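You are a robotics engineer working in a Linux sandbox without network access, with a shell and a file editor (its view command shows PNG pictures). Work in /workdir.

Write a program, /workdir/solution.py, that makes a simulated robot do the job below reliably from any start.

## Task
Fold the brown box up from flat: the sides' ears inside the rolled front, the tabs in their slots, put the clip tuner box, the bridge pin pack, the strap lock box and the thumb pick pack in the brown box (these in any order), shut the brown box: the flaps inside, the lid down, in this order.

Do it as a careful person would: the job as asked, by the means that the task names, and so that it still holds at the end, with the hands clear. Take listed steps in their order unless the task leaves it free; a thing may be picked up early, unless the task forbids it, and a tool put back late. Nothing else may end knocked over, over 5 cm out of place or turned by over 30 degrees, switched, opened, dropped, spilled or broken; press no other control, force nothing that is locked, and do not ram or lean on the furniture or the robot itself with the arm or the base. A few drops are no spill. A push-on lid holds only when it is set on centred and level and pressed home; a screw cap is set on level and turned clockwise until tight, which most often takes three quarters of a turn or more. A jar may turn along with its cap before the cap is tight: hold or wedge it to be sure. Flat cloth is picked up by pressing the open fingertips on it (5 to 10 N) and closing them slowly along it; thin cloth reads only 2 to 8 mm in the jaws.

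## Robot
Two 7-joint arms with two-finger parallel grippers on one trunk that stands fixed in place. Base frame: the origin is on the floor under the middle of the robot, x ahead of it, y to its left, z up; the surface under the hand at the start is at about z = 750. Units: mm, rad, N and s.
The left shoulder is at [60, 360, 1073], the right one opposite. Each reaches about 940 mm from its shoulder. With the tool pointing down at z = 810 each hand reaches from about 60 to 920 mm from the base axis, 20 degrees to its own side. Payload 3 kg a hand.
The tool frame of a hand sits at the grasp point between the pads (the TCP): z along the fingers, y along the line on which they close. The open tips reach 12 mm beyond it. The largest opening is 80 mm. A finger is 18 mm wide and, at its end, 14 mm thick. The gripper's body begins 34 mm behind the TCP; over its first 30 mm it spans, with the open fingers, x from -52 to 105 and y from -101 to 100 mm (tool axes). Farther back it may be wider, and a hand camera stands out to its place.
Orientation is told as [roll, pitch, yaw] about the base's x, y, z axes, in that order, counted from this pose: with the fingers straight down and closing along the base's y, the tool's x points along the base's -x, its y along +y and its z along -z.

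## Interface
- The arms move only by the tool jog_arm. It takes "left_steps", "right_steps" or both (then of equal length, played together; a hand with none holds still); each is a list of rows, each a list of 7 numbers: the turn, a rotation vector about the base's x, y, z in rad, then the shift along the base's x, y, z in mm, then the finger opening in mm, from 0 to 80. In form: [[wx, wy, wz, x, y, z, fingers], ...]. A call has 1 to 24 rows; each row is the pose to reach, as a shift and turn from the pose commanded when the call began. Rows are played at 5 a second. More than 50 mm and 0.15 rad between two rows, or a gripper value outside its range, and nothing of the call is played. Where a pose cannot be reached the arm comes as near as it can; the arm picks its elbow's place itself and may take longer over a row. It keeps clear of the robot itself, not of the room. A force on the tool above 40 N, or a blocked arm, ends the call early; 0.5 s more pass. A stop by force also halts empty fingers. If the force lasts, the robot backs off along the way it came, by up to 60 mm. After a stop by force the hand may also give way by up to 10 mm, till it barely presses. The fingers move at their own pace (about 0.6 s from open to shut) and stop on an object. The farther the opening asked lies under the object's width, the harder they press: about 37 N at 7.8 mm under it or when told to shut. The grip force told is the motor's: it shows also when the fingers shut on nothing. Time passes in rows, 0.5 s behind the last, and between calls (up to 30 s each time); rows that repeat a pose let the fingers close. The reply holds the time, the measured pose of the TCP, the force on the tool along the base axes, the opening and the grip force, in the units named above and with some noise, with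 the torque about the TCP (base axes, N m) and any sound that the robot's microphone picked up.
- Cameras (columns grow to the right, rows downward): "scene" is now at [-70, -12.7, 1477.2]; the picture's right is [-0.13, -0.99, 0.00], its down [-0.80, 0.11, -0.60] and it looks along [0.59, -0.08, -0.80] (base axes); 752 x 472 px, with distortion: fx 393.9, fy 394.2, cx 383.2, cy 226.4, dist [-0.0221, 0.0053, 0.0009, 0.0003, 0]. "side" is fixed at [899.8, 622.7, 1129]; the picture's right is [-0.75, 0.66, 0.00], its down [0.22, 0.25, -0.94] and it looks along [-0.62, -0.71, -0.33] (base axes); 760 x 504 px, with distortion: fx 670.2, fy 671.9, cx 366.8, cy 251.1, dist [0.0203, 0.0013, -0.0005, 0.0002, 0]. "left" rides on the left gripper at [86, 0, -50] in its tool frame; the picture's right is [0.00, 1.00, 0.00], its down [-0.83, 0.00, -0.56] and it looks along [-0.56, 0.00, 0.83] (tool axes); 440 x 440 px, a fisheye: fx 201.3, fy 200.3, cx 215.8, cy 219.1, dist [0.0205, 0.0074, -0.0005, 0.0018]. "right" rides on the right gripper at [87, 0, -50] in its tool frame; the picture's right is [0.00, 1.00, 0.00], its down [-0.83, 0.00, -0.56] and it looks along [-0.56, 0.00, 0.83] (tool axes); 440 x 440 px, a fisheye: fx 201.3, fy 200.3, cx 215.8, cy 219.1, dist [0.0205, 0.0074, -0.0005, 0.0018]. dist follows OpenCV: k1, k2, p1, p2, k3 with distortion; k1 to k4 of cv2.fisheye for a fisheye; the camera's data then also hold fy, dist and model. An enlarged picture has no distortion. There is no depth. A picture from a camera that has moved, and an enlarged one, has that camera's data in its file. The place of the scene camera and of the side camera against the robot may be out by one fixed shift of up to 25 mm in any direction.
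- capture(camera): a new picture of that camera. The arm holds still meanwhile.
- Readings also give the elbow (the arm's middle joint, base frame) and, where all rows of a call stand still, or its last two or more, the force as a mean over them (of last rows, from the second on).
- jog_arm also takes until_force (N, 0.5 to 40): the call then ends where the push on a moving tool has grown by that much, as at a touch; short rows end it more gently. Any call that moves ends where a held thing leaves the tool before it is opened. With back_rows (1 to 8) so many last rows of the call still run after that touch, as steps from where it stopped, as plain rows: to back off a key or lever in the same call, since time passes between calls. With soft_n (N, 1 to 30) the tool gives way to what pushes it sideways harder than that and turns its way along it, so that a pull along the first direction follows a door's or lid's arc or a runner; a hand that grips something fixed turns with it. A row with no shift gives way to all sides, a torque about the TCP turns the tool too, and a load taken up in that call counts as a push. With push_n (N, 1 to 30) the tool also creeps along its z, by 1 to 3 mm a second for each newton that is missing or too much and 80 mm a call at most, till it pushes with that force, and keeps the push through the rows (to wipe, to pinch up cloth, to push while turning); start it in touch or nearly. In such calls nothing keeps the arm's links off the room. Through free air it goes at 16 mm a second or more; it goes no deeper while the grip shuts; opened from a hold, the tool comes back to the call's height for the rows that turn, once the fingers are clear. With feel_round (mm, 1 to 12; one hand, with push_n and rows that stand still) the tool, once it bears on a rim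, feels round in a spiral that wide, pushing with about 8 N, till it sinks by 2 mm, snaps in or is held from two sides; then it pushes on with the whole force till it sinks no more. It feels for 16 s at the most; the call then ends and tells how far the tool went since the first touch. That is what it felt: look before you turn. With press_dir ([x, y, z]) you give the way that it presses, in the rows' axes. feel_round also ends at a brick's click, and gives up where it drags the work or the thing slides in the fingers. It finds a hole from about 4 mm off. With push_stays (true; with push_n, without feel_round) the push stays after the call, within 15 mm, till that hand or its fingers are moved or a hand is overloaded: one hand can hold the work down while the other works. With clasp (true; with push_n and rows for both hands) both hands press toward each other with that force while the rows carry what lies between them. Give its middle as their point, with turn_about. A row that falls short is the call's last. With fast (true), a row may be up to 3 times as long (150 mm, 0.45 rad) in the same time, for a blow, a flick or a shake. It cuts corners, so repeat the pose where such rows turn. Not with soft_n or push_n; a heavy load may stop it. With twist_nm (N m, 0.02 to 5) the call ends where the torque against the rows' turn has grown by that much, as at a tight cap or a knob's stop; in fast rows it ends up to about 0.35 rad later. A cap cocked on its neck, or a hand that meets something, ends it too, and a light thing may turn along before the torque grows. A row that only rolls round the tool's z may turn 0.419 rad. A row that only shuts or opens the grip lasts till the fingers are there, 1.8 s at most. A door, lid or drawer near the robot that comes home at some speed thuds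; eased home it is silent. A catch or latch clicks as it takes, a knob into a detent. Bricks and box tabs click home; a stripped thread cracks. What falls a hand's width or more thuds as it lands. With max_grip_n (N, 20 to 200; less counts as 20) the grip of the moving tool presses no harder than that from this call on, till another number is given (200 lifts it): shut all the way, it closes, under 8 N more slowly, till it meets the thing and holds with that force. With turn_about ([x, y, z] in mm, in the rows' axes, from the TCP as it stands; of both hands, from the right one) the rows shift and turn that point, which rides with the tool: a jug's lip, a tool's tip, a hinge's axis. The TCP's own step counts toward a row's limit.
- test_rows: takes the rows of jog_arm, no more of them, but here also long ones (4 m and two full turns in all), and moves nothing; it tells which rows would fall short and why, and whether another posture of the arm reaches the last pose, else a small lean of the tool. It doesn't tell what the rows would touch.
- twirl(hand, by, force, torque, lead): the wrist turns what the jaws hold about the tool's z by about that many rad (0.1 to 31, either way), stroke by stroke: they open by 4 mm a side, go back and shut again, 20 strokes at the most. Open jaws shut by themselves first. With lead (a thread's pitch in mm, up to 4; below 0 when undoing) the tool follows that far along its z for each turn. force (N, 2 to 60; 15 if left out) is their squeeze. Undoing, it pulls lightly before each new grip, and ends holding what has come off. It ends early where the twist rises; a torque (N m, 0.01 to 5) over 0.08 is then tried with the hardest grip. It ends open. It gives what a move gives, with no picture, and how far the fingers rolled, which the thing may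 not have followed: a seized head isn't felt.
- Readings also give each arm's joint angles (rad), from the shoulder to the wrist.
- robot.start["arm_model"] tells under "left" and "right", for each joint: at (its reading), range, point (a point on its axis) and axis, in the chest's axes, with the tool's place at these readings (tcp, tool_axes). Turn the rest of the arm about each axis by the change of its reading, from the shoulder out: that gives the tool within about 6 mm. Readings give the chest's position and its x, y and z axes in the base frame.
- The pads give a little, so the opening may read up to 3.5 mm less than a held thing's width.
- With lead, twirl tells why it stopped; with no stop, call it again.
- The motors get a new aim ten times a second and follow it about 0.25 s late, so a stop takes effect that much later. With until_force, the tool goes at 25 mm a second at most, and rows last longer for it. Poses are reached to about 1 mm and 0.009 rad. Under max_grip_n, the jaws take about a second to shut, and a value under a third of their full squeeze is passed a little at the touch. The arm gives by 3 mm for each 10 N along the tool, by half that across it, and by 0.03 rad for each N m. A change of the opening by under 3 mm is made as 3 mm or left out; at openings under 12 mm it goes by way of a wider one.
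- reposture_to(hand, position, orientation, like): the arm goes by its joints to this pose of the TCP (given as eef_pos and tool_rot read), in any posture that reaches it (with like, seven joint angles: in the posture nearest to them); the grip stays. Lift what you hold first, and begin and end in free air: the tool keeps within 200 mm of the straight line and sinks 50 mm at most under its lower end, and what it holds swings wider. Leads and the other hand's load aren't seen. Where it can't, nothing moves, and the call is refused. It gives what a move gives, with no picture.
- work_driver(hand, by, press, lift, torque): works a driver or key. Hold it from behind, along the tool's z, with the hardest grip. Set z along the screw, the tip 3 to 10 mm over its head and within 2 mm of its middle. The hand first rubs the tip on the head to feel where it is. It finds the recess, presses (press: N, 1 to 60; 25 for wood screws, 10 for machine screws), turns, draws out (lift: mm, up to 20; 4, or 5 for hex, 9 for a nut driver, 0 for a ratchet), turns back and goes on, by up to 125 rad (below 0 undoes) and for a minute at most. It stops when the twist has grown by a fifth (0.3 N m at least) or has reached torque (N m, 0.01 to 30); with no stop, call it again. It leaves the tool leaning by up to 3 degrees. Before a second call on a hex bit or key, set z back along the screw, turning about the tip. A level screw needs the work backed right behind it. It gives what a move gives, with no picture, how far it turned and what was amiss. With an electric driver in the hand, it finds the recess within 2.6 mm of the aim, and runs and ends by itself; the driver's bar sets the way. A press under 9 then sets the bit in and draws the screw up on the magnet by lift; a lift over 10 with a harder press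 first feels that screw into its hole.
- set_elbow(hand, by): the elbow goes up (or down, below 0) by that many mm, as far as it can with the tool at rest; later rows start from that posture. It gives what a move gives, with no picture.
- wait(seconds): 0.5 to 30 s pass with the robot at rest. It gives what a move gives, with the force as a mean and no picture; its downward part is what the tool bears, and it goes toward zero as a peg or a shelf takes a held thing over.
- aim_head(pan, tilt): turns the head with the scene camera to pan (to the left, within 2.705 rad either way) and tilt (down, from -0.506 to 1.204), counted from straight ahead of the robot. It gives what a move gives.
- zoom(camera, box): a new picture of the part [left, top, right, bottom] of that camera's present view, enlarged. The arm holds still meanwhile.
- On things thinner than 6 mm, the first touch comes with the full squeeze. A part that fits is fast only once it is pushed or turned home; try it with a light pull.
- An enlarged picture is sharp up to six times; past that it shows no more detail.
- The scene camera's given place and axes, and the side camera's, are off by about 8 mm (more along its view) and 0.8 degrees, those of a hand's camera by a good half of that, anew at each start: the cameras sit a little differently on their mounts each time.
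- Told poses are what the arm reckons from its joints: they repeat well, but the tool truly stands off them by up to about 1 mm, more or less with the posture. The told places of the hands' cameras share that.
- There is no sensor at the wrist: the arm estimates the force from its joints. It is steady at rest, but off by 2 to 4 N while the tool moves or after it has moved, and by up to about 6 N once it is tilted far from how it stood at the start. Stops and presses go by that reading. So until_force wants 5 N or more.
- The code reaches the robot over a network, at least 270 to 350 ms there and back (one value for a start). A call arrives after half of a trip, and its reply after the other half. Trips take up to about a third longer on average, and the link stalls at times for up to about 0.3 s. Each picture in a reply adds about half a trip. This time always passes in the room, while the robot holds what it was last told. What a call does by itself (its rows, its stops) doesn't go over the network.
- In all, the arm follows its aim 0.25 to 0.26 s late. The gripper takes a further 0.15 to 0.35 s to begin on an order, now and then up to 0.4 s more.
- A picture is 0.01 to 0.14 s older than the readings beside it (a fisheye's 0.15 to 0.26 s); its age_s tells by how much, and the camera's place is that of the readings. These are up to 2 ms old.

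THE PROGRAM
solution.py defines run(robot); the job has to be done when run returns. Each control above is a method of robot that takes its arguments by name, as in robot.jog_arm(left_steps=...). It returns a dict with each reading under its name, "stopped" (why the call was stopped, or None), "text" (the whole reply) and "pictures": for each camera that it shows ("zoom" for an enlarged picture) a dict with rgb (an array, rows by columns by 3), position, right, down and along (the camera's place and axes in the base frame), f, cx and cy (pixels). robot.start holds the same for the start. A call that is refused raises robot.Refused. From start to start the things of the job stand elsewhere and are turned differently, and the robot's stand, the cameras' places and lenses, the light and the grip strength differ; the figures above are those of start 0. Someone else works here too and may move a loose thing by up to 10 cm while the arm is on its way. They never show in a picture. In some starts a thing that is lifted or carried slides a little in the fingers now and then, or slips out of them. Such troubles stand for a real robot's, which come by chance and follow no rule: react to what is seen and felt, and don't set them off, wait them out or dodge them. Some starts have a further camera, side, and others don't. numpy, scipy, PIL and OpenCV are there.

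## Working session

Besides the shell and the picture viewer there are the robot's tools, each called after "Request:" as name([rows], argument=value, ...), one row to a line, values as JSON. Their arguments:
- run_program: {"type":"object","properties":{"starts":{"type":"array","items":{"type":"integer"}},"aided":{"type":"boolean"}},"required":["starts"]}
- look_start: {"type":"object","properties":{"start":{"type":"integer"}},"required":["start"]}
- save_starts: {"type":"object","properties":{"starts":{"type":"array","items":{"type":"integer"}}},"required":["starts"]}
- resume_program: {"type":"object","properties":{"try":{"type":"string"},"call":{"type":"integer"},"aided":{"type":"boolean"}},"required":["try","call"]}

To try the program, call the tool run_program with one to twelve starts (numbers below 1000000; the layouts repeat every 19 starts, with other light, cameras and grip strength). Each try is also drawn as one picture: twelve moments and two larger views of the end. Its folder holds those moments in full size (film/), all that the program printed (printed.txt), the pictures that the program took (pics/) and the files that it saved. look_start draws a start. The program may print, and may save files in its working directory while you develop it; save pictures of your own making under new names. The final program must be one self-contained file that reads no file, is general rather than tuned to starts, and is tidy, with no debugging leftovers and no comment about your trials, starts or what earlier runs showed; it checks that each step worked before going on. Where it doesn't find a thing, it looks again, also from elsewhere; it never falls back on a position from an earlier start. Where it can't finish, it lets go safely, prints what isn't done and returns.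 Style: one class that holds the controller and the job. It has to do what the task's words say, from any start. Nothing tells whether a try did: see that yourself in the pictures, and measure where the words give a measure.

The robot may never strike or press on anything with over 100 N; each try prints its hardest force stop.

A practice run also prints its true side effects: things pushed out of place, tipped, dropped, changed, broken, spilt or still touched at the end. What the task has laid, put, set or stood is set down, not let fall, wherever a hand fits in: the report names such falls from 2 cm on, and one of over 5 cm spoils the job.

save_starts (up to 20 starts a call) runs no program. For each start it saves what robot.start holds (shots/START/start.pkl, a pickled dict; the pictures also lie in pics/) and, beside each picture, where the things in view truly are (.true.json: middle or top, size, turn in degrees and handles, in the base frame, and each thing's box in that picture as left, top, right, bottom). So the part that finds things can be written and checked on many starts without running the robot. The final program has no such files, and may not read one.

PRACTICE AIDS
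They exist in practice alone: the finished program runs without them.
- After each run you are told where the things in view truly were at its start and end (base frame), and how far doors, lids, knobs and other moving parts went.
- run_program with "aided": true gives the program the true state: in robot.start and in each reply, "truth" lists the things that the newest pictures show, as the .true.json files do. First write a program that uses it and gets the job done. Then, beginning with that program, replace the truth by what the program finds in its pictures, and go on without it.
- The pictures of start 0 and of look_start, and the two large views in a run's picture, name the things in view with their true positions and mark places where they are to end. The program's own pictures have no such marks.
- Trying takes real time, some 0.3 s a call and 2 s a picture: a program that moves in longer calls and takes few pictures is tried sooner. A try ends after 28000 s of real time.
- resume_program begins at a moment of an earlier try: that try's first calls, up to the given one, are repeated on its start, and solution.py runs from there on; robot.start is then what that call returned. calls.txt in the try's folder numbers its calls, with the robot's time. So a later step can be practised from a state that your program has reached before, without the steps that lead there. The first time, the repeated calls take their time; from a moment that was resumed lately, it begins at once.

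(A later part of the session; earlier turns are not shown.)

View /tmp/v.png

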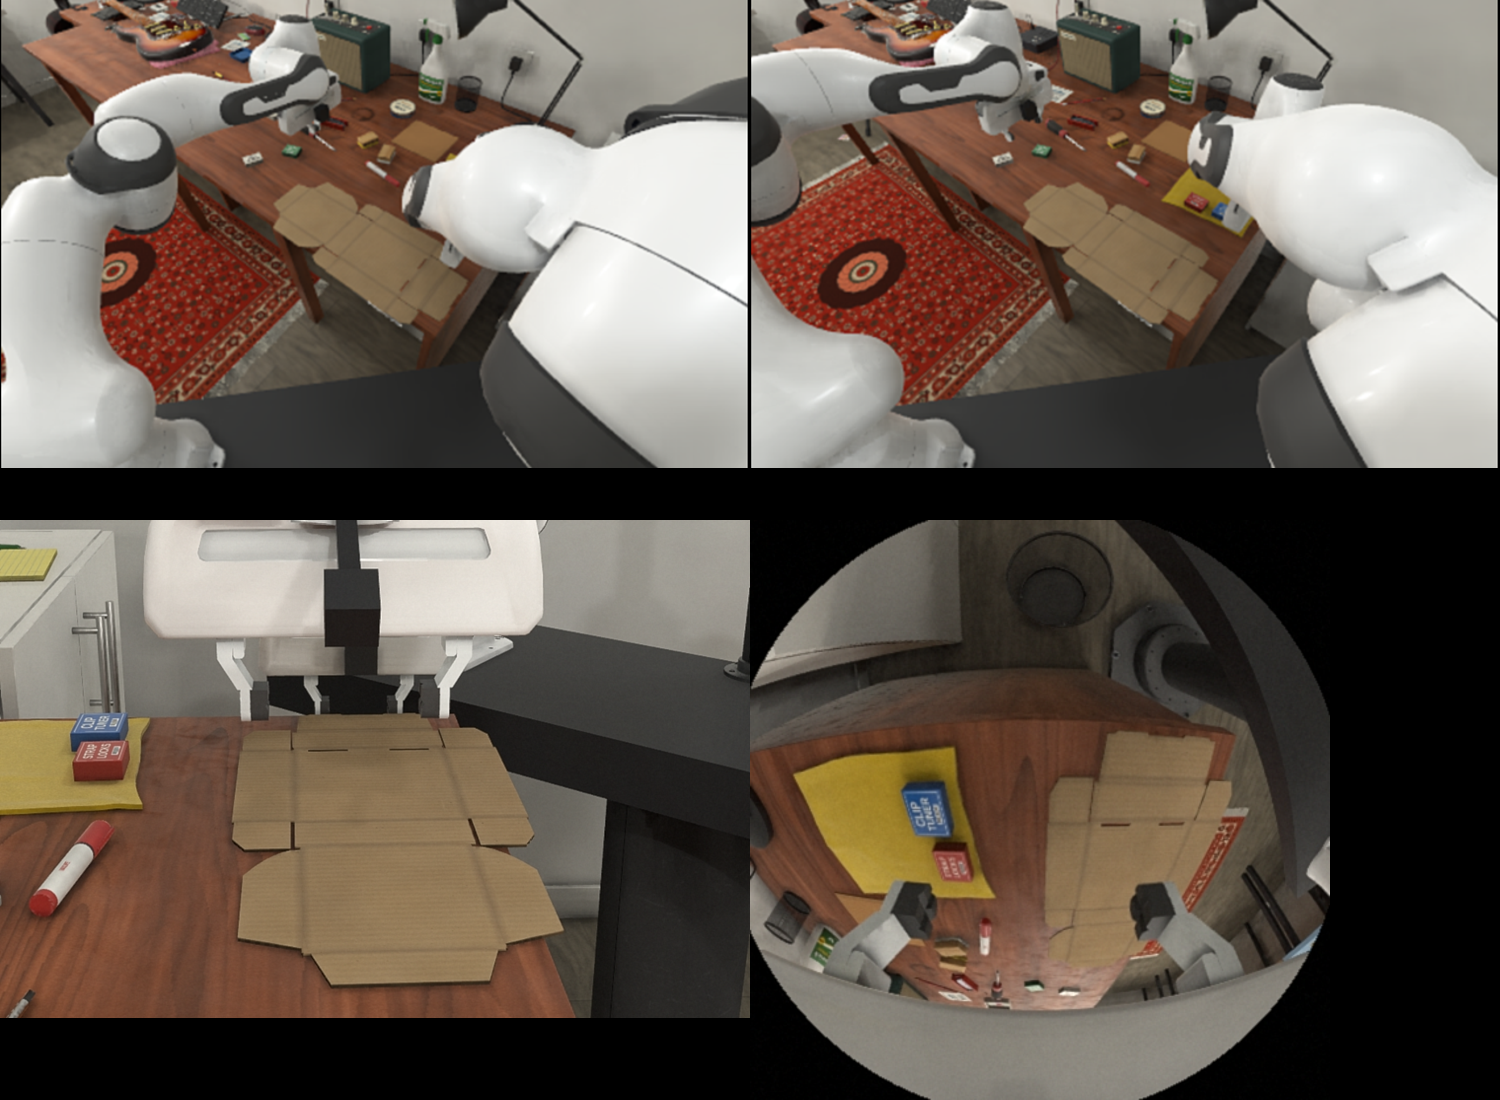

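```bash
cd /workdir/fin; python3 show.py 110 188 -p NONE | cut -c1-230 | head -60; python3 show.py 110 178 -t 30 -p NONE | cut -c1-230; cat dev.py | head -150
```

```text
== 110_start188
 20.3 at(130,22,-20.5) err(0.4,1.4,0.6) q0.99 F3,1 
  edge 215.9 0.1 work(376,-45) 4
MARK #11 survey
  park slb from(202,-256,98) to(205,-264,20) lean0
  spot slb True 130 0.84 at(202,-255,98) err(1.3,3.4,0.0) 
 57.7 at(130,22,-20.6) moved(-0,0,-0.1) err(0.3,1.5,0.5) q0.97 F4,3 
  park ctb from(81,-256,55) to(144,-297,30) lean8
  spot ctb True 130 0.87 at(82,-256,55) err(0.8,1.4,-0.5) 
 85.0 at(130,22,-20.5) moved(0,-0,0.0) err(0.5,1.4,0.5) q0.97 F3,3 
  skim 1.3
 103.5 at(105,-44,-20.5) moved(0,3,0.0) err(0.9,1.0,0.6) q0.98 F15,2  l-0.4/14N
  contacts (120.7, 280) (-133.3, 10)
  skim 0.5 1.1
 127.3 at(96,-43,-0.5) moved(0,-0,-0.5) err(1.6,1.2,-0.4) q0.94 F11,2  l-0.1/10N #58 bring the blank to the
 148.7 at(99,-43,-0.3) moved(3,-0,0.2) err(1.7,0.8,-0.2) ns=39 q0.94 F28,6  l-0.1/26N #68 near side 44
 165.7 at(159,-43,-0.5) moved(-1,1,1.3) err(1.3,1.4,-0.4) q0.99 F3,3  #77 push the blank back
  ! 175.7 tilt:1194 elbow right 64 -> [-200.1, -203.0, 1191.9]
     l[84 30 83] w79.6 F[-1  2  1] q[-0.5  1.3  1.3  2.  -1.1  1.3 -1.8] r[-138   60   79] w0.0 F[1 0 0] q[-0.3 -1.1  1.9  2.6  1.4  0.6  0.5]
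 192.0 at(161,-43,-0.5) moved(2,0,-0.1) err(1.2,1.4,-0.5) fs=15 q0.86 F18,5  l+0.0/17N #90 far side 16
 215.2 at(161,-43,-0.4) moved(-1,-0,0.1) err(0.6,1.1,-0.3) fs=48/47 q0.99 F5,19  r+0.1/19N #101 far side 50
  ! 227.8 tilt:1194 elbow right 34 -> [-199.0, -197.8, 1186.9]
     l[ 78 240  83] w59.7 F[0 1 0] q[-1.1  1.2  1.4  2.5 -1.4  1.3 -1.9] r[-139   71   79] w0.0 F[2 0 1] q[-0.3 -1.1  1.9  2.6  1.3  0.6  0.5]
  ! 232.2 tilt:1196 stopped in row 4 (right hand): the force on the tool passed its limit at 40 N (the reading
     l[ 80 240  16] w59.7 F[0 2 4] q[-1.1  1.3  1.2  2.4 -1.5  1.2 -1.9] r[-95  73  19] w3.8 F[ 0 -1  0] q[-0.8 -0.9  2.3  2.5  1.3  0.2  0.4]
  TROUBLE stopped in row 4 (right hand): the force on the tool passed its limit at 40 N (t
     l[ 80 240  16] w59.7 F[0 2 4] q[-1.1  1.3  1.2  2.4 -1.5  1.2 -1.9] r[-95  73  19] w3.8 F[ 0 -1  0] q[-0.8 -0.9  2.3  2.5  1.3  0.2  0.4]
  shot 1 trouble ba=1 li=-0 fl=0 fw=-0 fbe=1 ns=48 nw=0 nbe=1 [11. -2.  3.] 1.0
 244.6 at(174,-44,0.9) moved(13,-1,1.3) err(0.9,1.0,-0.0) fw=-0/-0 q0.99 F24,3  l+0.4/22N
  ! 253.1 tilt:1194 elbow right 71 -> [-195.1, -191.0, 1187.1]
     l[ 79 240  82] w59.7 F[0 2 1] q[-1.1  1.2  1.4  2.4 -1.4  1.2 -1.9] r[-138   73   79] w0.0 F[1 0 0] q[-0.3 -1.1  1.9  2.6  1.4  0.6  0.4]
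 270.5 at(175,-44,1.1) moved(1,-0,0.2) err(1.2,1.7,0.1) fw=19/18 q1.00 F24,3  l+0.5/22N #128 far wing 18
  ! 281.0 enter:822 left hand out of reach, approached as far as the arm can: row 1 elbow left -55 -> [140.0, 358.0, 1389.9]
     l[-79 205  82] w59.7 F[-1  1  1] q[-1.4  0.1  1.9  3.  -0.9  0.2  1.3] r[130  61  79] w0.0 F[-2  0  0] q[-1.7 -1.1  2.   1.6  1.1  1.6  0. ]
  ! 282.1 tilt:1194 left hand out of reach, approached as far as the arm can: row 1 elbow left -55 -> [144.0, 362.9, 1389.0]
     l[-79 205  82] w59.7 F[-1  1  2] q[-1.3  0.1  1.8  2.9 -0.9  0.2  1.4] r[130  61  79] w0.0 F[-2  1  0] q[-1.7 -1.1  2.   1.6  1.1  1.6  0. ]
 300.4 at(175,-43,1.3) moved(-0,1,0.3) err(1.2,1.7,0.4) nw=19 q0.98 F33,4  l+0.3/27N #142 near wing 18
  ! 313.6 fold:1222 stopped in row 17 (right hand): the force on the tool passed its limit at 40 N (the readin
     l[ 34 263  17] w59.7 F[0 2 6] q[-1.1  1.3  1.2  2.5 -1.4  1.2 -1.9] r[-43 218  22] w19.9 F[-1 -2  5] q[-1.  -1.1  2.2  2.   1.1  0.6  0.5]
  shot 2 fold ba=1 li=0 fl=0 fw=172 fbe=1 nw=88 nbe=1 [ 5. -1.  3.] 1.0
 338.4 at(181,-43,1.8) moved(6,0,0.5) err(1.3,1.1,-0.1) fw=95/95 nw=86 q0.98 F27,20  l+0.2/26N r-0.0/19N #160 near wing and
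  shot 3 fold fr=1 to=-0 ba=2 fs=47 ffe=0 fbe=1 ns=159 nfe=-70 nbe=-70 [ 6. -1.  1.] 1.0
  shot 4 fold fr=0 to=-0 ba=2 fs=150 ffe=-39 fbe=-39 ns=84 nfe=-34 nbe=-34 [-5. -1.  1.] 0.0
 377.6 at(176,-43,1.9) moved(-5,0,0.1) err(0.3,1.2,-0.0) fs=81/80 ffe=-28/-18 ns=85 q0.82 F19,24  l-0.2/18N r-0.1/24N #179 near side and
 404.5 at(177,-43,1.9) moved(1,-1,-0.0) err(0.9,0.5,-0.0) ffe=83/80 nfe=84/83 q0.81 F25,2  l+0.3/23N #189 near front ea
 433.3 at(179,-45,1.9) moved(2,-1,0.0) err(1.1,0.4,0.0) fr=18/17 q0.71 F4,29  r-0.1/28N #204 front 18
  ! 466.2 latch:1335 stopped in row 6 (right hand): the held thing left the tool; the commanded pose is now the
     l[ 69 135 117] w29.6 F[-1  2  3] q[-1.   1.1  1.3  2.5 -1.3  0.7 -0.2] r[  0 -71  26] w25.6 F[0 1 1] q[-1.3 -0.8  2.1  2.5  1.3  0.7 -0.3]
  ! 471.7 press:1333 stopped in row 4 (right hand): the held thing left the tool; the commanded pose is now the
     l[ 69 135 117] w29.6 F[-1  2  2] q[-1.   1.1  1.3  2.5 -1.3  0.7 -0.2] r[  1 -72  26] w9.1 F[ 0  1 -1] q[-1.3 -0.8  2.1  2.5  1.3  0.7 -0.3]
  ! 474.3 press:1333 heard: click, click
 486.4 at(180,-29,2.0) moved(2,-1,0.1) err(2.2,0.1,0.1) fr=90/89 to=90/90 in=90/90 q0.70 F5,17  #226 roll the front in 52,5
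 522.3 at(160,-43,0.2) moved(-0,-0,0.2) err(1.9,0.4,0.3) fbe=84 nbe=85 q0.81 F4,2  #241 near back ear
  shot 5 flap fr=90 to=89 in=92 li=-2 fl=0 fs=89 fw=90 ffe=90 ns=89 nfe=90 [ -2. -13.  64.] 0.0
  flap True [2.6 3.1 7.6]
  ! 558.5 go_home:834 elbow left -55 -> [98.0, 569.9, 1320.2]
     l[ 25 390 139] w19.6 F[1 3 2] q[-1.8  0.7  1.7  2.7 -1.   0.8  0.8] r[  -1 -168  132] w30.2 F[ 0  0 -1] q[-1.  -0.9  1.5  2.7  1.2  1.  -0.4]
 562.2 at(196,-49,-0.6) moved(-4,-6,-0.6) err(1.5,-3.6,-0.6) fl=58/63 q0.73 F6,2  #261 flap 62
  spot ctb True 130 0.86 at(-32,-257,11) err(2.8,1.4,0.5) 
  spot ctb True 80 0.88 at(-22,-35,1) err(2.0,-1.1,1.0) 
== 110_start178
 580.8 at(168,-37,-0.5) moved(-0,-1,-0.0) err(0.7,-0.5,-0.5) q0.86 F2,4  #272 pack the clip tuner bo
  spot tpp True 130 0.86 at(101,388,89) err(3.2,-0.2,-1.5) 
  spot ctb True 80 0.83 at(-21,-34,-1) err(0.7,-1.0,-0.5) 
  spot tpp True 80 0.89 at(-36,38,90) err(-0.3,2.0,-1.0) 
 610.0 at(168,-38,-0.5) moved(-0,-0,-0.1) err(0.4,-0.8,-0.5) q0.87 F3,3  #288 pack the thumb pick pa
  spot slb True 130 0.81 at(90,-284,83) err(0.2,2.3,0.5) 
  spot ctb True 80 0.86 at(-20,-32,-2) err(1.4,0.2,-2.0) 
  spot tpp True 80 0.86 at(-35,38,89) err(0.4,1.2,-2.5) 
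  spot slb True 80 0.78 at(27,44,2) err(2.9,1.7,2.5) 
 636.9 at(168,-37,-0.5) moved(0,0,0.0) err(0.6,-0.3,-0.5) q0.85 F2,3  #305 pack the strap lock bo
  park bpp from(-108,423,25) to(-12,427,5) lean24
  spot bpp True 130 0.89 at(-103,426,25) err(2.7,1.4,1.0) 
 663.3 at(167,-38,-0.6) moved(-1,-0,-0.0) err(-0.0,-0.7,-0.5) q0.84 F3,4 
  spot bpp True 130 0.86 at(-15,425,5) err(-0.3,-2.2,-0.5) 
  spot ctb True 80 0.72 at(-22,-34,-1) err(-2.0,-1.2,-0.5) 
  spot bpp True 80 0.79 at(37,-27,91) err(1.5,-0.7,0.0) 
  spot tpp True 80 0.88 at(-36,38,89) err(-1.0,1.8,-2.5) 
  spot slb True 80 0.85 at(28,46,-1) err(3.5,3.8,-0.5) 
 689.6 at(168,-38,-0.4) moved(1,0,0.1) err(0.8,-0.6,-0.4) q0.87 F2,3  #334 pack the bridge pin pa
 728.6 at(169,-38,-0.4) moved(1,0,0.0) err(0.7,-0.6,-0.4) ba=29 q0.91 F7,6  #351 raise the lid 30
 763.5 at(169,-43,-0.4) moved(1,-6,0.0) err(1.3,0.7,0.7) ba=90 li=89/94 fl=89/86 q0.86 F6,5  #371 swing the lid over 90,
 768.7 at(169,-44,-0.7) moved(-0,-1,-0.3) err(0.9,0.1,0.4) ba=87/88 li=80/94 fl=90/86 q0.86 F1,2 
 787.7 at(170,-44,-0.5) moved(0,0,0.2) err(1.4,0.1,0.5) li=80/94 q0.85 F2,4 
 791.2 at(169,-44,-0.6) moved(-0,0,-0.1) err(0.9,0.3,0.4) ba=87/88 li=87/94 fl=90/86 q0.88 F1,2 
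 812.1 at(170,-44,-0.1) moved(1,-0,0.5) err(0.6,-1.0,0.9) q0.85 F2,3 
 816.4 at(169,-44,-0.5) moved(-1,0,-0.4) err(0.0,-0.8,0.5) ba=88/88 li=87/94 fl=90/86 q0.91 F1,3 
 835.4 at(170,-44,-0.3) moved(1,-0,0.2) err(0.6,-1.2,0.7) q0.87 F2,4 
 838.8 at(169,-44,-0.8) moved(-0,0,-0.5) err(0.3,-1.1,0.2) ba=87/88 li=81/94 fl=89/86 q0.87 F1,2 
  shot 6 end fr=89 to=88 in=91 li=94 fl=86 fs=90 ffe=90 nfe=90 [-0.  1.  1.] 0.0
END 852.0 81


# ================================================================ development only
import glob, pickle, time, traceback, json
cv2.setNumThreads(1)
AB = lambda n: ''.join(w[0] if len(n.split()) > 1 else w[:2] for w in n.split())


def tname(n):
    n = n.replace('brown box ', '').replace('right ', 'far ').replace('left ', 'near ').replace('lid wing', 'wing')
    return {'front wall': 'front', 'wall top': 'top', 'inner wall': 'inner', 'back wall': 'back', 'lid flap': 'flap'}.get(n, n)


class Spy:
    def __init__(s, robot, job):
        s.r, s.job, s.start, s.Refused = robot, job, robot.start, robot.Refused

    def __getattr__(s, name):
        def call(**kw):
            try:
                r = getattr(s.r, name)(**kw)
            except s.Refused as e:
                s.job.log('  REFUSED', name, str(e)[:200]); raise
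            s.job.saw(name, kw, r)
            return r
        return call


class Dev(BoxPacker):
    STOP = SRC = None; SHOTS = ()

    def PRE(s): s.look({})

    def __init__(s, robot):
        s.f = open('log.txt', 'w'); s.T = {}; s.fresh = set(); s.finished = []; s.hist = {}; s.now = 0; s.peak = {}; s.touches = []; s.looks = []; s.pics = []; s.scams = {}; s.n = 0
        start = robot.start
        if 'left_eef_pos' not in start: start = robot.start = robot.wait(seconds=.5)
        super().__init__(Spy(robot, s))
        s.saw('start', {}, start)
        if start['time_s'] > .6:
            key = (start['time_s'], *start['left_eef_pos'], *start['right_eef_pos'])
            for f in sorted(glob.glob('/workdir/runs/*/state.pkl'))[::-1]:
                try: H = pickle.load(open(f, 'rb'))
                except Exception: continue
                k = [k for k in H if np.abs(np.subtract(k, key)).max() < .6]
                if k:
                    s.__dict__.update(H[k[-1]]); s.log('resumed', f[-28:], s.finished[-1:]); s.views = [s.view(h) for h in HANDS]; break
            else:
                H = pickle.load(open(f'/workdir/runs/{s.SRC}/state.pkl', 'rb')); aims = s.aims
                s.__dict__.update([v for k, v in H.items() if k[0] <= start['time_s']][-1]); s.aims = aims
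                s.log('resumed loosely', s.finished[-1:]); s.PRE()
        s.skip = list(s.finished)

    def log(s, *a):
        print(*[np.round(x, 1) if isinstance(x, (np.ndarray, float)) else x for x in a], file=s.f, flush=True)

    def saw(s, name, kw, r):
        s.now = r.get('time_s', s.now)
        for t in r.get('truth') or []:
            if r.get('pictures'): s.T[tname(t['name'])] = t; s.fresh.add(tname(t['name']))
        for c, p in (r.get('pictures') or {}).items():
            if c in HANDS: s.pics.append((c, {**p, 'rgb': cv2.imencode('.png', p['rgb'])[1]}))
            elif c != 'zoom': s.scams[c] = {**p, 'rgb': np.zeros(p['rgb'].shape[:2] + (0,))}
        for h in HANDS:
            if h + '_ft_force' in r: s.peak[h] = max(s.peak.get(h, 0), np.linalg.norm(r[h + '_ft_force']))
        if 'right_joint angles' in r: s.q2 = min(getattr(s, 'q2', 9), r['right_joint angles'][1])
        extra = [l[:170] for l in r['text'].split('\n') if 'out of reach' in l or l.startswith('heard')]
        if name == 'set_elbow': extra.append(f"elbow {kw['hand']} {kw['by']:.0f} -> {r[kw['hand'] + '_elbow']}")
        if r.get('stopped') and not ('until_force' in kw and 'limit' not in r['stopped']): extra.append(r['stopped'][:90])
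        if extra:
            where = [f.name + ':' + str(f.lineno) for f in traceback.extract_stack() if f.name not in ('call', 'saw', 'play', 'move', 'travel', 'logged', 'ease_elbows')][-1]
            s.log('  !', s.now, where, *extra)
            if s.box and not extra[0].startswith('heard'): s.hands(r)

    def hands(s, r=None):
        r = r or s.reading
        s.log('    ', *[f"{h[0]}{np.round(to_frame(s.box, r[h + '_eef_pos'])).astype(int)} w{r[h + '_width']} F{np.round(rz(-s.box['yaw']) @ r[h + '_ft_force']).astype(int)} q{np.round(r[h + '_joint angles'], 1)}" for h in HANDS])

    def shot(s, name, p=(0, 60, 50), half=300):
        c = 'side' if 'side' in s.scams else 'scene'; cam = s.scams[c]; P = to_base(s.box, p)
        u, v = project({**cam, 'axes': np.array([cam['right'], cam['down'], cam['along']]).T}, P)
        k = half * cam['f'] / np.linalg.norm(P - cam['position']); H, W = cam['rgb'].shape[:2]
        s.fresh = set()
        try: r = s.robot.zoom(camera=c, box=[int(max(0, u - k)), int(max(0, v - k * H / W)), int(min(W, u + k)), int(min(H, v + k * H / W))])
        except s.robot.Refused: return
        s.n += 1; cv2.imwrite(f'v_{s.n:02d}{name}.jpg', r['pictures']['zoom']['rgb'][:, :, ::-1])
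        b = s.T.get('brown box')
        s.log('  shot', s.n, name, *[f"{AB(n)}={s.T[n]['now']:.0f}" for n in PANELS if n in s.fresh and 'now' in s.T[n]], b and np.round(to_frame(s.box, b['centre'])), b and b['yaw'] - round(s.box['yaw']))

    def move(s, *a, **k):
        super().move(*a, **k)
        who = traceback.extract_stack()[-2].name
        if who in s.SHOTS: s.shot(who[:9]); s.hands()
        if who == 'fold' and len(a[0]) == 1 and k.get('step', (a + (0,))[1]) == 28 and 'near wing' in s.box: s.shot('fold', (-30, 230 if 'near side' in s.box and s.box['near wing'] < 60 else 0, 20), 130)
        if who == 'fold_flap' and list(a[0]) == [LEFT] and s.width(LEFT) > 45 and len(a[0][LEFT]) == 1:
            p, axes, _ = s.aim(LEFT); s.shot('flap', p, 120); t = s.T.get('flap')
            s.log('  flap', 'flap' in s.fresh, t and (to_frame(s.box, t['centre']) - p) @ axes)

    def true_box(s):
        b = s.T.get('brown box')
        if not b or 'brown box' not in s.fresh: return None
        return {'x': b['centre'][0], 'y': b['centre'][1], 'yaw': b['yaw'], **{n: s.T[n]['now'] for n in PANELS if n in s.fresh and 'now' in s.T[n]}}

    def report(s, before, expected):
        t = s.true_box(); x, y, yaw = place_in(s.edge, s.box)
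        o = [f'at({x:.0f},{s.box["y"]:.0f},{yaw:.1f})']
        if before: o.append('moved(%.0f,%.0f,%.1f)' % place_in(before, s.box))
        if t: o.append('err(%.1f,%.1f,%.1f)' % place_in(t, s.box))
        o += [f"{AB(n)}={s.box.get(n, 0):.0f}" + (f"/{t[n]:.0f}" if t and n in t else '') for n in PANELS if n in expected or t and n in t and abs(t[n] - s.box.get(n, 0)) > 9]
        s.log('  look', s.now, *o, f'q{LAST[0]:.2f}', 'F%.0f,%.0f' % (s.peak[LEFT], s.peak[RIGHT]), f'q2={s.q2:.2f}' * (s.q2 < -1.6), *s.touches); s.touches = []; s.q2 = 9; s.peak = {h: 0 for h in HANDS}

    def look(s, expected):
        s.fresh = set(); before = dict(s.box)
        try: super().look(expected)
        finally:
            s.looks.append(dict(pics=s.pics[-len(s.views):], before=before, expected=expected, truth=s.true_box(), T=dict(s.T), errors=s.errors, card=s.card, box=dict(s.box))); s.pics = []
            pickle.dump(s.looks, open('looks.pkl', 'wb')); s.report(before, expected)

    def spot(s, name, views, around=None, reach=300):
        old = s.goods.get(name); ok = super().spot(name, views, around, reach); t = s.T.get(name); g = s.goods.get(name)
        e = t and g and (*place_in({'x': t['centre'][0], 'y': t['centre'][1], 'yaw': 0}, g)[:2], (g['yaw'] - t['yaw'] + 90) % 180 - 90)
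        if around is not None or not ok and not old or ok and old and np.hypot(*place_in(old, g)[:2]) > 15 or e and name in s.fresh and np.hypot(*e[:2]) > 8:
            s.log('  spot', AB(name), ok, reach, f'{BEST[0]:.2f}', g and 'at(%.0f,%.0f,%.0f)' % place_in(s.box, g), e and 'err(%.1f,%.1f,%.1f)' % e, '' if name in s.fresh else 'stale')
        BEST[0] = 0
        return ok

    def carry(s, name, grip, target, floor=0):
        if not floor: s.log('  park', AB(name), 'from(%.0f,%.0f,%.0f)' % place_in(s.box, grip), 'to(%.0f,%.0f,%.0f)' % place_in(s.box, target), 'lean%.0f' % grip['lean'])
        return super().carry(name, grip, target, floor)

    def skim(s, fingers):
        z = super().skim(fingers); s.log('  skim', *map(float, z.values())); return z

    def touching(s, hand, level):
        s.touches.append(f"{hand[0]}{level - s.height(hand) + s.rise[hand]:+.1f}/{s.reading[hand + '_ft_force'][2]:.0f}N"); return super().touching(hand, level)

    def push_sideways(s):
        s.log('  contacts', *s.contacts().values()); super().push_sideways()

    def survey(s):
        if s.work: return
        super().survey(); s.report(None, {})
        s.log('  edge', np.array(place_in({'x': 0, 'y': 0, 'yaw': s.edge['yaw']}, s.edge)[0]), float(s.edge['yaw']), 'work(%.0f,%.0f)' % (s.work['x'], s.work['y']), len(s.goods))
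        s.mark('survey')

    def mark(s, what):
        s.finished.append(what); l = s.reading = s.robot.wait(seconds=.5)
        s.hist[(l['time_s'], *l['left_eef_pos'], *l['right_eef_pos'])] = pickle.loads(pickle.dumps({k: getattr(s, k) for k in ('aims', 'errors', 'box', 'edge', 'work', 'card', 'goods', 'clicks', 'rise', 'bumps', 'overlying', 'posture', 'finished', 'T', 'scams')}))
        pickle.dump(s.hist, open('state.pkl', 'wb')); s.log('MARK', l['time_s'], what)
```

```bash
cd /workdir/runs; for d in 10[4-9]_start* 110_start*; do s=${d##*start}; L=$((s%19)); e=$(grep -m1 '  edge' $d/log.txt | awk '{print $2}'); echo "$d L$L e=$e $(grep -A0 -E 'look.* (fw=[-0-9/]+ q|fs=1[0-9](/[0-9]+)? q)' $d/log.txt | sed -E 's/.*(at\([^)]*\)) (moved\([^)]*\)).*(F[0-9,]+).*/\1\2\3/' | tr '\n' ' ')"; done | awk '{split($3,a,"="); if (a[2]<270) print}' | cut -c1-200; grep -A1 "tilt.*stopped" 10[0-9]_start*/log.txt | cut -c1-250
```

```text
104_start110 L15 e= 
105_start31 L12 e=265.2 at(153,-74,2.4)moved(0,-2,-0.1)F23,10 -- at(156,-74,3.0)moved(3,-0,0.6)F22,9 
105_start33 L14 e=267.7 at(161,-78,2.1)moved(2,1,0.2)F21,6 -- at(165,-80,3.0)moved(4,-2,0.8)F21,3 
105_start49 L11 e=257.1 
106_start118 L4 e=265.5 at(154,-83,0.5)moved(0,-0,-0.5)F23,9 -- at(157,-85,1.4)moved(3,-2,0.7)F25,8 
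106_start121 L7 e=265.2 at(157,-33,1.9)moved(1,-1,0.1)F19,6 -- at(159,-34,2.5)moved(2,-1,0.5)F22,6 
106_start124 L10 e=214.5 at(160,-41,2.9)moved(1,-1,0.2)F19,7 -- at(159,-41,2.8)moved(-0,-0,-0.3)F24,5 -- at(161,-42,3.2)moved(2,-1,0.5)F25,5 -- at(163,-43,3.9)moved(2,-1,0.7)F26,4 
106_start126 L12 e=266.4 at(156,-74,1.2)moved(1,-1,0.2)F18,7 -- at(158,-74,1.7)moved(2,-0,0.5)F21,5 
106_start128 L14 e=266.7 at(158,-76,1.9)moved(2,-1,0.1)F20,3 -- at(159,-77,2.4)moved(1,-2,0.4)F22,3 
106_start130 L16 e=267.6 at(99,-35,0.5)moved(1,-0,-0.3)F4,19 -- at(102,-37,1.0)moved(3,-1,0.4)F16,6 
106_start131 L17 e=215.1 at(160,-46,0.2)moved(1,-1,-0.0)F21,6 -- at(161,-47,0.7)moved(3,-1,0.4)F22,4 
106_start132 L18 e=266.2 at(155,-90,0.5)moved(1,1,-0.2)F24,9 -- at(158,-92,1.4)moved(3,-1,0.8)F21,9 
107_start138 L5 e=215.3 at(159,-43,-0.8)moved(1,-1,-0.2)F22,6 -- at(160,-43,-0.4)moved(2,-1,0.2)F23,5 
107_start140 L7 e=265.0 at(157,-33,0.2)moved(1,-1,0.5)F21,4 -- at(160,-34,0.9)moved(3,-1,0.7)F23,4 
107_start143 L10 e=214.6 at(161,-41,-0.0)moved(2,-2,0.3)F24,5 -- at(162,-41,0.2)moved(2,-1,0.3)F22,4 
107_start150 L17 e=214.9 at(161,-43,-0.4)moved(2,-1,0.5)F23,7 -- at(170,-43,0.8)moved(9,-1,1.0)F23,3 -- at(176,-45,1.9)moved(5,-2,1.1)F23,7 
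107_start157 L5 e=215.3 at(162,-43,-0.8)moved(1,-0,-0.0)F18,6 -- at(163,-43,-0.3)moved(2,-0,0.2)F21,6 
107_start162 L10 e=215.5 at(159,-43,-1.0)moved(2,0,-0.2)F21,6 -- at(160,-44,-0.5)moved(3,-1,0.4)F24,6 
108_start143 L10 e=214.7 at(158,-41,-0.2)moved(1,-1,0.4)F19,6 -- at(160,-42,0.4)moved(3,-2,0.5)F22,2 
108_start150 L17 e=216.0 at(160,-45,-1.2)moved(1,-1,-0.1)F22,7 -- at(163,-46,0.1)moved(4,-2,1.0)F23,7 
108_start164 L12 e=265.8 at(152,-75,-0.7)moved(0,-0,-0.2)F21,10 -- at(154,-75,-0.2)moved(3,0,0.3)F20,7 
108_start166 L14 e=266.4 at(159,-78,-0.9)moved(1,-0,-0.2)F18,7 -- at(161,-79,-0.3)moved(3,-1,0.5)F21,6 
108_start168 L16 e=269.1 at(98,-33,-0.1)moved(1,1,-0.4)F4,21 -- at(99,-34,0.0)moved(2,-1,0.1)F14,3 
108_start31 L12 e=265.2 at(155,-69,0.4)moved(0,-1,0.3)F17,8 -- at(157,-71,1.1)moved(3,-2,0.7)F21,8 
109_start164 L12 e=265.7 at(157,-75,-0.7)moved(1,-1,0.0)F20,6 -- at(159,-76,0.0)moved(2,-2,0.6)F24,8 
109_start168 L16 e=269.0 at(98,-33,0.3)moved(1,-0,-0.2)F4,24 -- at(98,-33,0.8)moved(2,-1,0.4)F16,5 
109_start175 L4 e=266.4 at(157,-83,-0.8)moved(1,-1,0.1)F17,7 -- at(161,-84,0.0)moved(4,-1,0.8)F21,6 
109_start176 L5 e=215.3 at(158,-41,-0.4)moved(1,-2,0.1)F20,5 -- at(159,-42,0.0)moved(2,-1,0.4)F24,4 
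109_start31 L12 e=265.2 at(159,-71,-0.2)moved(1,-2,0.0)F17,8 -- at(164,-72,1.0)moved(5,-4,0.9)F25,10 
110_start178 L7 e=264.8 at(159,-34,-0.9)moved(1,-0,-0.3)F21,6 -- at(159,-34,-0.7)moved(1,-0,0.1)F22,5 
110_start181 L10 e=214.1 at(157,-42,-0.9)moved(0,-1,-0.2)F21,8 -- at(160,-42,-0.1)moved(3,-1,0.6)F21,6 
110_start185 L14 e=266.5 at(158,-79,-0.6)moved(1,-0,0.1)F20,6 -- at(162,-81,0.3)moved(4,-2,0.8)F21,3 -- at(160,-82,0.2)moved(1,-2,0.1)F4,25 
110_start187 L16 e=267.7 
110_start188 L17 e=215.9 at(161,-43,-0.5)moved(2,0,-0.1)F18,5 -- at(174,-44,0.9)moved(13,-1,1.3)F24,3 -- at(175,-44,1.1)moved(1,-0,0.2)F24,3 
110_start189 L18 e=266.5 at(158,-90,-0.8)moved(1,-1,-0.3)F19,7 -- at(161,-91,-0.0)moved(4,-1,0.7)F21,6 
107_start150/log.txt:  ! 247.0 tilt:1188 stopped in row 3 (right hand): the force on the tool passed its limit at 40 N (the reading
107_start150/log.txt-     l[ 80 240  16] w59.8 F[2 1 3] q[-1.1  1.3  1.2  2.4 -1.5  1.2 -1.9] r[-96  72  18] w0.0 F[-1 -1 -2] q[-0.8 -0.8  2.3  2.5  1.1  0.1  0.5]
```

```bash
cd /workdir/fin; cat ksim.py | head -120; ls /workdir/runs/110_start188/film; sed -n 100,112p /workdir/runs/110_start188/calls.txt
```

```text
"""offline kinematic run of the job: joint margins and arm-arm clearance per step"""
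import pickle,glob,json,sys,traceback,importlib
import numpy as np,cv2
import P
from P import *
S0=pickle.load(open('/workdir/shots/0/start.pkl','rb'))
EDGE={0:317,1:367,2:315,3:316,4:266,5:216,6:316,7:266,8:366,9:467,10:217,11:316,12:266,13:316,14:266,15:366,17:216,18:266}
class Arm:
    def __init__(s,h):
        s.h=h;m=S0['arm_model'][h];s.rng=np.array(m['range']);g=-1 if h==LEFT else 1;y=SHOULDER[h][1]
        s.pt=vec((60,y,1073),(60,y,1073),(60,y,1389),(142.5,y,1389),(60,y,1773),(60,y,1773),(-28,y,1880));s.ax=vec((0,0,g),(0,1,0),(0,0,g),(0,1,0),(0,0,g),(0,1,0),(0,0,g));s.tcp=vec(-28,y,1980)
        # capsules: link index (after which joint), ends in the zero pose, radius
        C=[(2,(60,0,1169),(60,0,1319),60),(3,(142,-60,1389),(142,60,1389),60),(4,(60,0,1463),(60,0,1563),60),(4,(60,70,1573),(60,90,1713),28),(5,(60,-10,1773),(60,80,1773),50),
           (6,(-28,0,1720),(-28,0,1860),44),(6,(-28,-75,1915),(-28,75,1915),30),(6,(20,0,1905),(70,0,1915),18),(0,(60,0,750),(60,0,1073),70),(1,(60,-60,1073),(60,60,1073),60)]
        s.caps=[(k,np.linspace(vec(*a),vec(*b),5)+(0,y,0),r) for k,a,b,r in C];s.rad=np.repeat([c[2] for c in s.caps],5)
    def fk(s,q,full=False):
        R=np.eye(3);t=np.zeros(3);O=[];Z=[];F=[]
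        for k in range(7):
            O.append(R@s.pt[k]+t);Z.append(R@s.ax[k]);Q=cv2.Rodrigues(s.ax[k]*q[k])[0];t=t+R@(s.pt[k]-Q@s.pt[k]);R=R@Q;F.append((R,t))
        if full: return np.vstack([p@F[k][0].T+F[k][1] for k,p,r in s.caps]),O[3]
        p=R@s.tcp+t;O=np.array(O);Z=np.array(Z);d=(p-O)/300
        return p,R,np.vstack([Z[:,1]*d[:,2]-Z[:,2]*d[:,1],Z[:,2]*d[:,0]-Z[:,0]*d[:,2],Z[:,0]*d[:,1]-Z[:,1]*d[:,0],Z.T])
    def ik(s,q,p,R,n=40,like=None):
        q=np.array(q,float)
        for i in range(n):
            a,Q,J=s.fk(q);e=np.r_[(p-a)/300,cv2.Rodrigues(R@Q.T)[0][:,0]];k=np.linalg.norm(e)
            if k<2e-3 and like is None: break
            for _ in range(2):
                H=J.T@np.linalg.inv(J@J.T+1e-3*np.eye(6));d=H@(e*min(1,.12/(k+1e-9)))
                if like is not None and i<n-8: d+=.3*(np.eye(7)-H@J)@(like-q)
                hit=(q+d<s.rng[:,0])|(q+d>s.rng[:,1])
                if not hit.any(): break
                J=J*~hit
            q=np.clip(q+d,*s.rng.T)
        return q,k
ARM={h:Arm(h) for h in HANDS}
def clearance(q):
    a,b=(ARM[h].fk(q[h],True)[0] for h in HANDS);D=np.linalg.norm(a[:,None]-b[None],axis=2)-ARM[LEFT].rad[:,None]-ARM[RIGHT].rad[None]
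    return D.min()
def own(h,q):
    a=ARM[h].fk(q,True)[0];r=ARM[h].rad;return (np.linalg.norm(a[20:40,None]-a[None,40:],axis=2)-r[20:40,None]-r[None,40:]).min()
class Fake:
    class Refused(Exception): pass
    def __init__(s,S):
        s.q={h:np.array(S[h+'_joint angles']) for h in HANDS};s.cmd={h:ARM[h].fk(s.q[h])[:2] for h in HANDS};s.w={h:80 for h in HANDS};s.t=0;s.start=s.reply();s.stat={};s.tag='start';s.nrep=0
    def reply(s):
        r={'stopped':None,'text':'','heard':'click, click' if 'roll' in getattr(s,'tag','') else ''}
        for h in HANDS:
            p,R=s.cmd[h];r.update({h+'_eef_pos':list(p),h+'_tool_rot':list(Rotation.from_matrix(R@DOWN).as_euler('xyz')),h+'_width':s.w[h],h+'_grasp_force':0,h+'_joint angles':list(s.q[h]),h+'_elbow':list(ARM[h].fk(s.q[h],True)[1])})
        return r
    def note(s,err):
        d=s.stat.setdefault(s.tag,{'arms':(999,),'l':(9,),'r':(9,),'own':(999,),'err':(0,),'sing':(9,)});ln=[f.name[:8]+str(f.lineno) for f in traceback.extract_stack() if f.filename.endswith('P.py') and f.name not in('play','move','travel')][-1]
        d['arms']=min(d['arms'],(round(clearance(s.q)),ln))
        for h in HANDS:
            m=np.minimum(s.q[h]-ARM[h].rng[:,0],ARM[h].rng[:,1]-s.q[h]);d[h[0]]=min(d[h[0]],(round(m.min(),2),int(m.argmin()+1),ln));d['own']=min(d['own'],(round(own(h,s.q[h])),h[0],ln));d['sing']=min(d['sing'],(round(s.q[h][5],2),h[0],ln))
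        d['err']=max(d['err'],(round(err*300),ln))
    def jog_arm(s,**k):
        c=dict(s.cmd);rows={h:k[h+'_steps'] for h in HANDS if h+'_steps' in k};n=len(list(rows.values())[0]);s.t+=.85+.2*n;assert n<=24
        last={h:np.zeros(7) for h in rows}
        for i in range(n):
            e=0;moved=False
            for h in rows:
                r=np.array(rows[h][i]);f=3 if k.get('fast') else 1
                assert np.linalg.norm((r-last[h])[3:6])<=50*f and np.linalg.norm(rotvec(rot(r[:3])@rot(last[h][:3]).T))<=.15*f and 0<=r[6]<=80
                moved|=np.abs(r-last[h])[:6].max()>1e-6;last[h]=r
                s.cmd[h]=c[h][0]+r[3:6],rot(r[:3])@c[h][1];s.w[h]=r[6];s.q[h],x=ARM[h].ik(s.q[h],*s.cmd[h]);e=max(e,x)
            if moved: s.note(e)
        return s.reply()
    def reposture_to(s,hand,position,orientation,like):
        s.cmd[hand]=vec(*position),Rotation.from_euler('xyz',orientation).as_matrix()@DOWN;s.q[hand],e=ARM[hand].ik(like,*s.cmd[hand],60,np.array(like));s.t+=4;s.nrep+=1;s.note(e);return s.reply()
    def set_elbow(s,hand,by):
        A=ARM[hand];q=s.q[hand];z=A.fk(q,True)[1][2]+by
        for _ in range(200):
            n=np.linalg.svd(A.fk(q)[2])[2][-1];e=lambda q:abs(A.fk(q,True)[1][2]-z)
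            c=min((A.ik(q+k*n,*s.cmd[hand])[0] for k in(.03,-.03)),key=e)
            if e(c)>=e(q): break
            q=c
        s.q[hand]=q;s.t+=2;s.elb=getattr(s,'elb',[])+[hand[0]+':'+s.tag];s.note(0);return s.reply()
class Dry(BoxPacker):
    def __init__(s,n):
        s.S=pickle.load(open(f'/workdir/shots/{n}/start.pkl','rb'));super().__init__(Fake(s.S));s.n=n;s.fw=None
    def survey(s):
        n=s.n;T={t['name']:t for f in glob.glob(f'/workdir/shots/{n}/pics/*.true.json') for t in json.load(open(f))['things']};f=lambda t:dict(x=t['centre'][0],y=t['centre'][1],yaw=t['yaw'])
        s.box=f(T['brown box']);s.edge=dict(x=EDGE[n],y=s.box['y'],yaw=0) if n in EDGE else frame_at(dict(x=0,y=0,yaw=-44.5),278,398)
        s.overlying=np.zeros((0,3));s.true={g:f(T[g]) for g in GOODS};s.goods=dict(s.true);s.work=work_place(s.box,s.edge);s.go_home()
        v=s.scene=make_view('scene',s.S['pictures']['scene']);f=fit_box([v],search_box([v],s.box,30,3),['x','y','yaw'])[0];v['position']=v['position']+(s.box['x']-f['x'],s.box['y']-f['y'],0)
        ys=np.arange(-200,-700,-4);w=sample(v['wood'],project(v,grid(s.edge,np.arange(20,280,10),ys))).mean(1);s.end=ys[np.argmax(w<.1)] if (w<.1).any() else -700;s.end=-350 if n==16 else s.end;s.notes=[]
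    def look(s,e): s.box.update(e);s.robot.t+=2.5
    def view(s,h): s.robot.t+=.6
    def spot(s,name,*a): s.goods[name]=s.true[name];return True
    def touching(s,*a): return 0
    def width(s,h): return getattr(s,'fw',None) or 3
    def height(s,h): return max(.5,super().height(h))
    def free(s,p,*also):
        e=to_frame(s.edge,p);ok=(e[...,0]>2)&(e[...,0]<300)&(e[...,1]>s.end)
        for n,g in s.true.items(): ok&=np.any(np.abs(to_frame(g,p))[...,:2]>vec(*GOODS[n][0][:2])/2+6,-1)
        ok|=(e[...,0]>=300)&(sample(s.scene['wood']+s.scene['card']+s.scene['cloth']*len(also),project(s.scene,p))>.6)
        return ok.mean()
    def lower(s,hand,grip,*a): s.fw=grip['across'];super().lower(hand,grip,*a);return True
    def carry(s,name,grip,target,floor=0):
        if not floor: s.notes.append(name[:5]+'(%.0f,%.0f)>'%place_in(s.edge,grip)[:2]+'(%.0f,%.0f)'%place_in(s.edge,target)[:2]+'L%.0f'%grip['lean'])
        tag=s.robot.tag;s.robot.tag=tag if floor else 'park';h=super().carry(name,grip,target,floor);s.fw=None;s.true[name]=s.goods[name];s.go_home() if not floor else 0;s.robot.tag=tag;return h
    def push_sideways(s): s.notes.append('C%d,%d'%tuple(c[1]*1 for c in s.contacts().values())+''.join('+-'[int(c[0]<0)] for c in s.contacts().values()));super().push_sideways()
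    def achieve(s,what,done,step,expected=None,attempts=3):
        if 'clear' in what:
            for _ in range(8):
                if done(): return
                try: step()
                except RuntimeError as e: s.notes.append('FAIL '+s.blocking()[0][:5]+'(%.0f,%.0f)'%place_in(s.edge,s.goods[s.blocking()[0]])[:2]);raise KeyError
            s.notes.append('LOOP');raise KeyError
        s.robot.tag=('pack' if 'pack' in what else what.replace('fold the ','').replace('the ','')[:14])+str(list((expected or {'':''}).values())[0]);super().achieve(what,done,step,expected,attempts)
def one(n,verbose=False):
    j=Dry(n);o=[]
    with suppress(KeyError): j.run()
    for tag,d in j.robot.stat.items():
        if tag=='start': continue
        bad={k:v for k,v in d.items() if verbose or {'arms':v[0]<ARMS,'l':v[0]<.04,'r':v[0]<.04,'own':v[0]<25,'err':v[0]>2,'sing':v[0]<.05}[k]}
        if bad: o.append(tag+': '+' '.join(k+'='+','.join(map(str,v)) for k,v in bad.items()))
    return f"{n} work({j.work['x']:.0f},{j.work['y']:.0f}) t={j.robot.t:.0f} end={j.end} "+' '.join(j.notes+getattr(j.robot,'elb',[]))+''.join('\n     '+x for x in o)
ARMS=13
00_0s.png
01_38s.png
02_67s.png
03_102s.png
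04_146s.png
05_206s.png
06_259s.png
07_367s.png
08_506s.png
09_657s.png
10_733s.png
11_835s.png
100 216.1 s capture
101 217.9 s wait
102 225.1 s jog_arm
103 226.5 s jog_arm
104 227.8 s set_elbow
105 230.8 s jog_arm
106 232.2 s jog_arm
107 232.6 s zoom
108 234.8 s jog_arm
109 236.4 s jog_arm
110 238.3 s jog_arm
111 240.2 s jog_arm
112 242.8 s jog_arm
```

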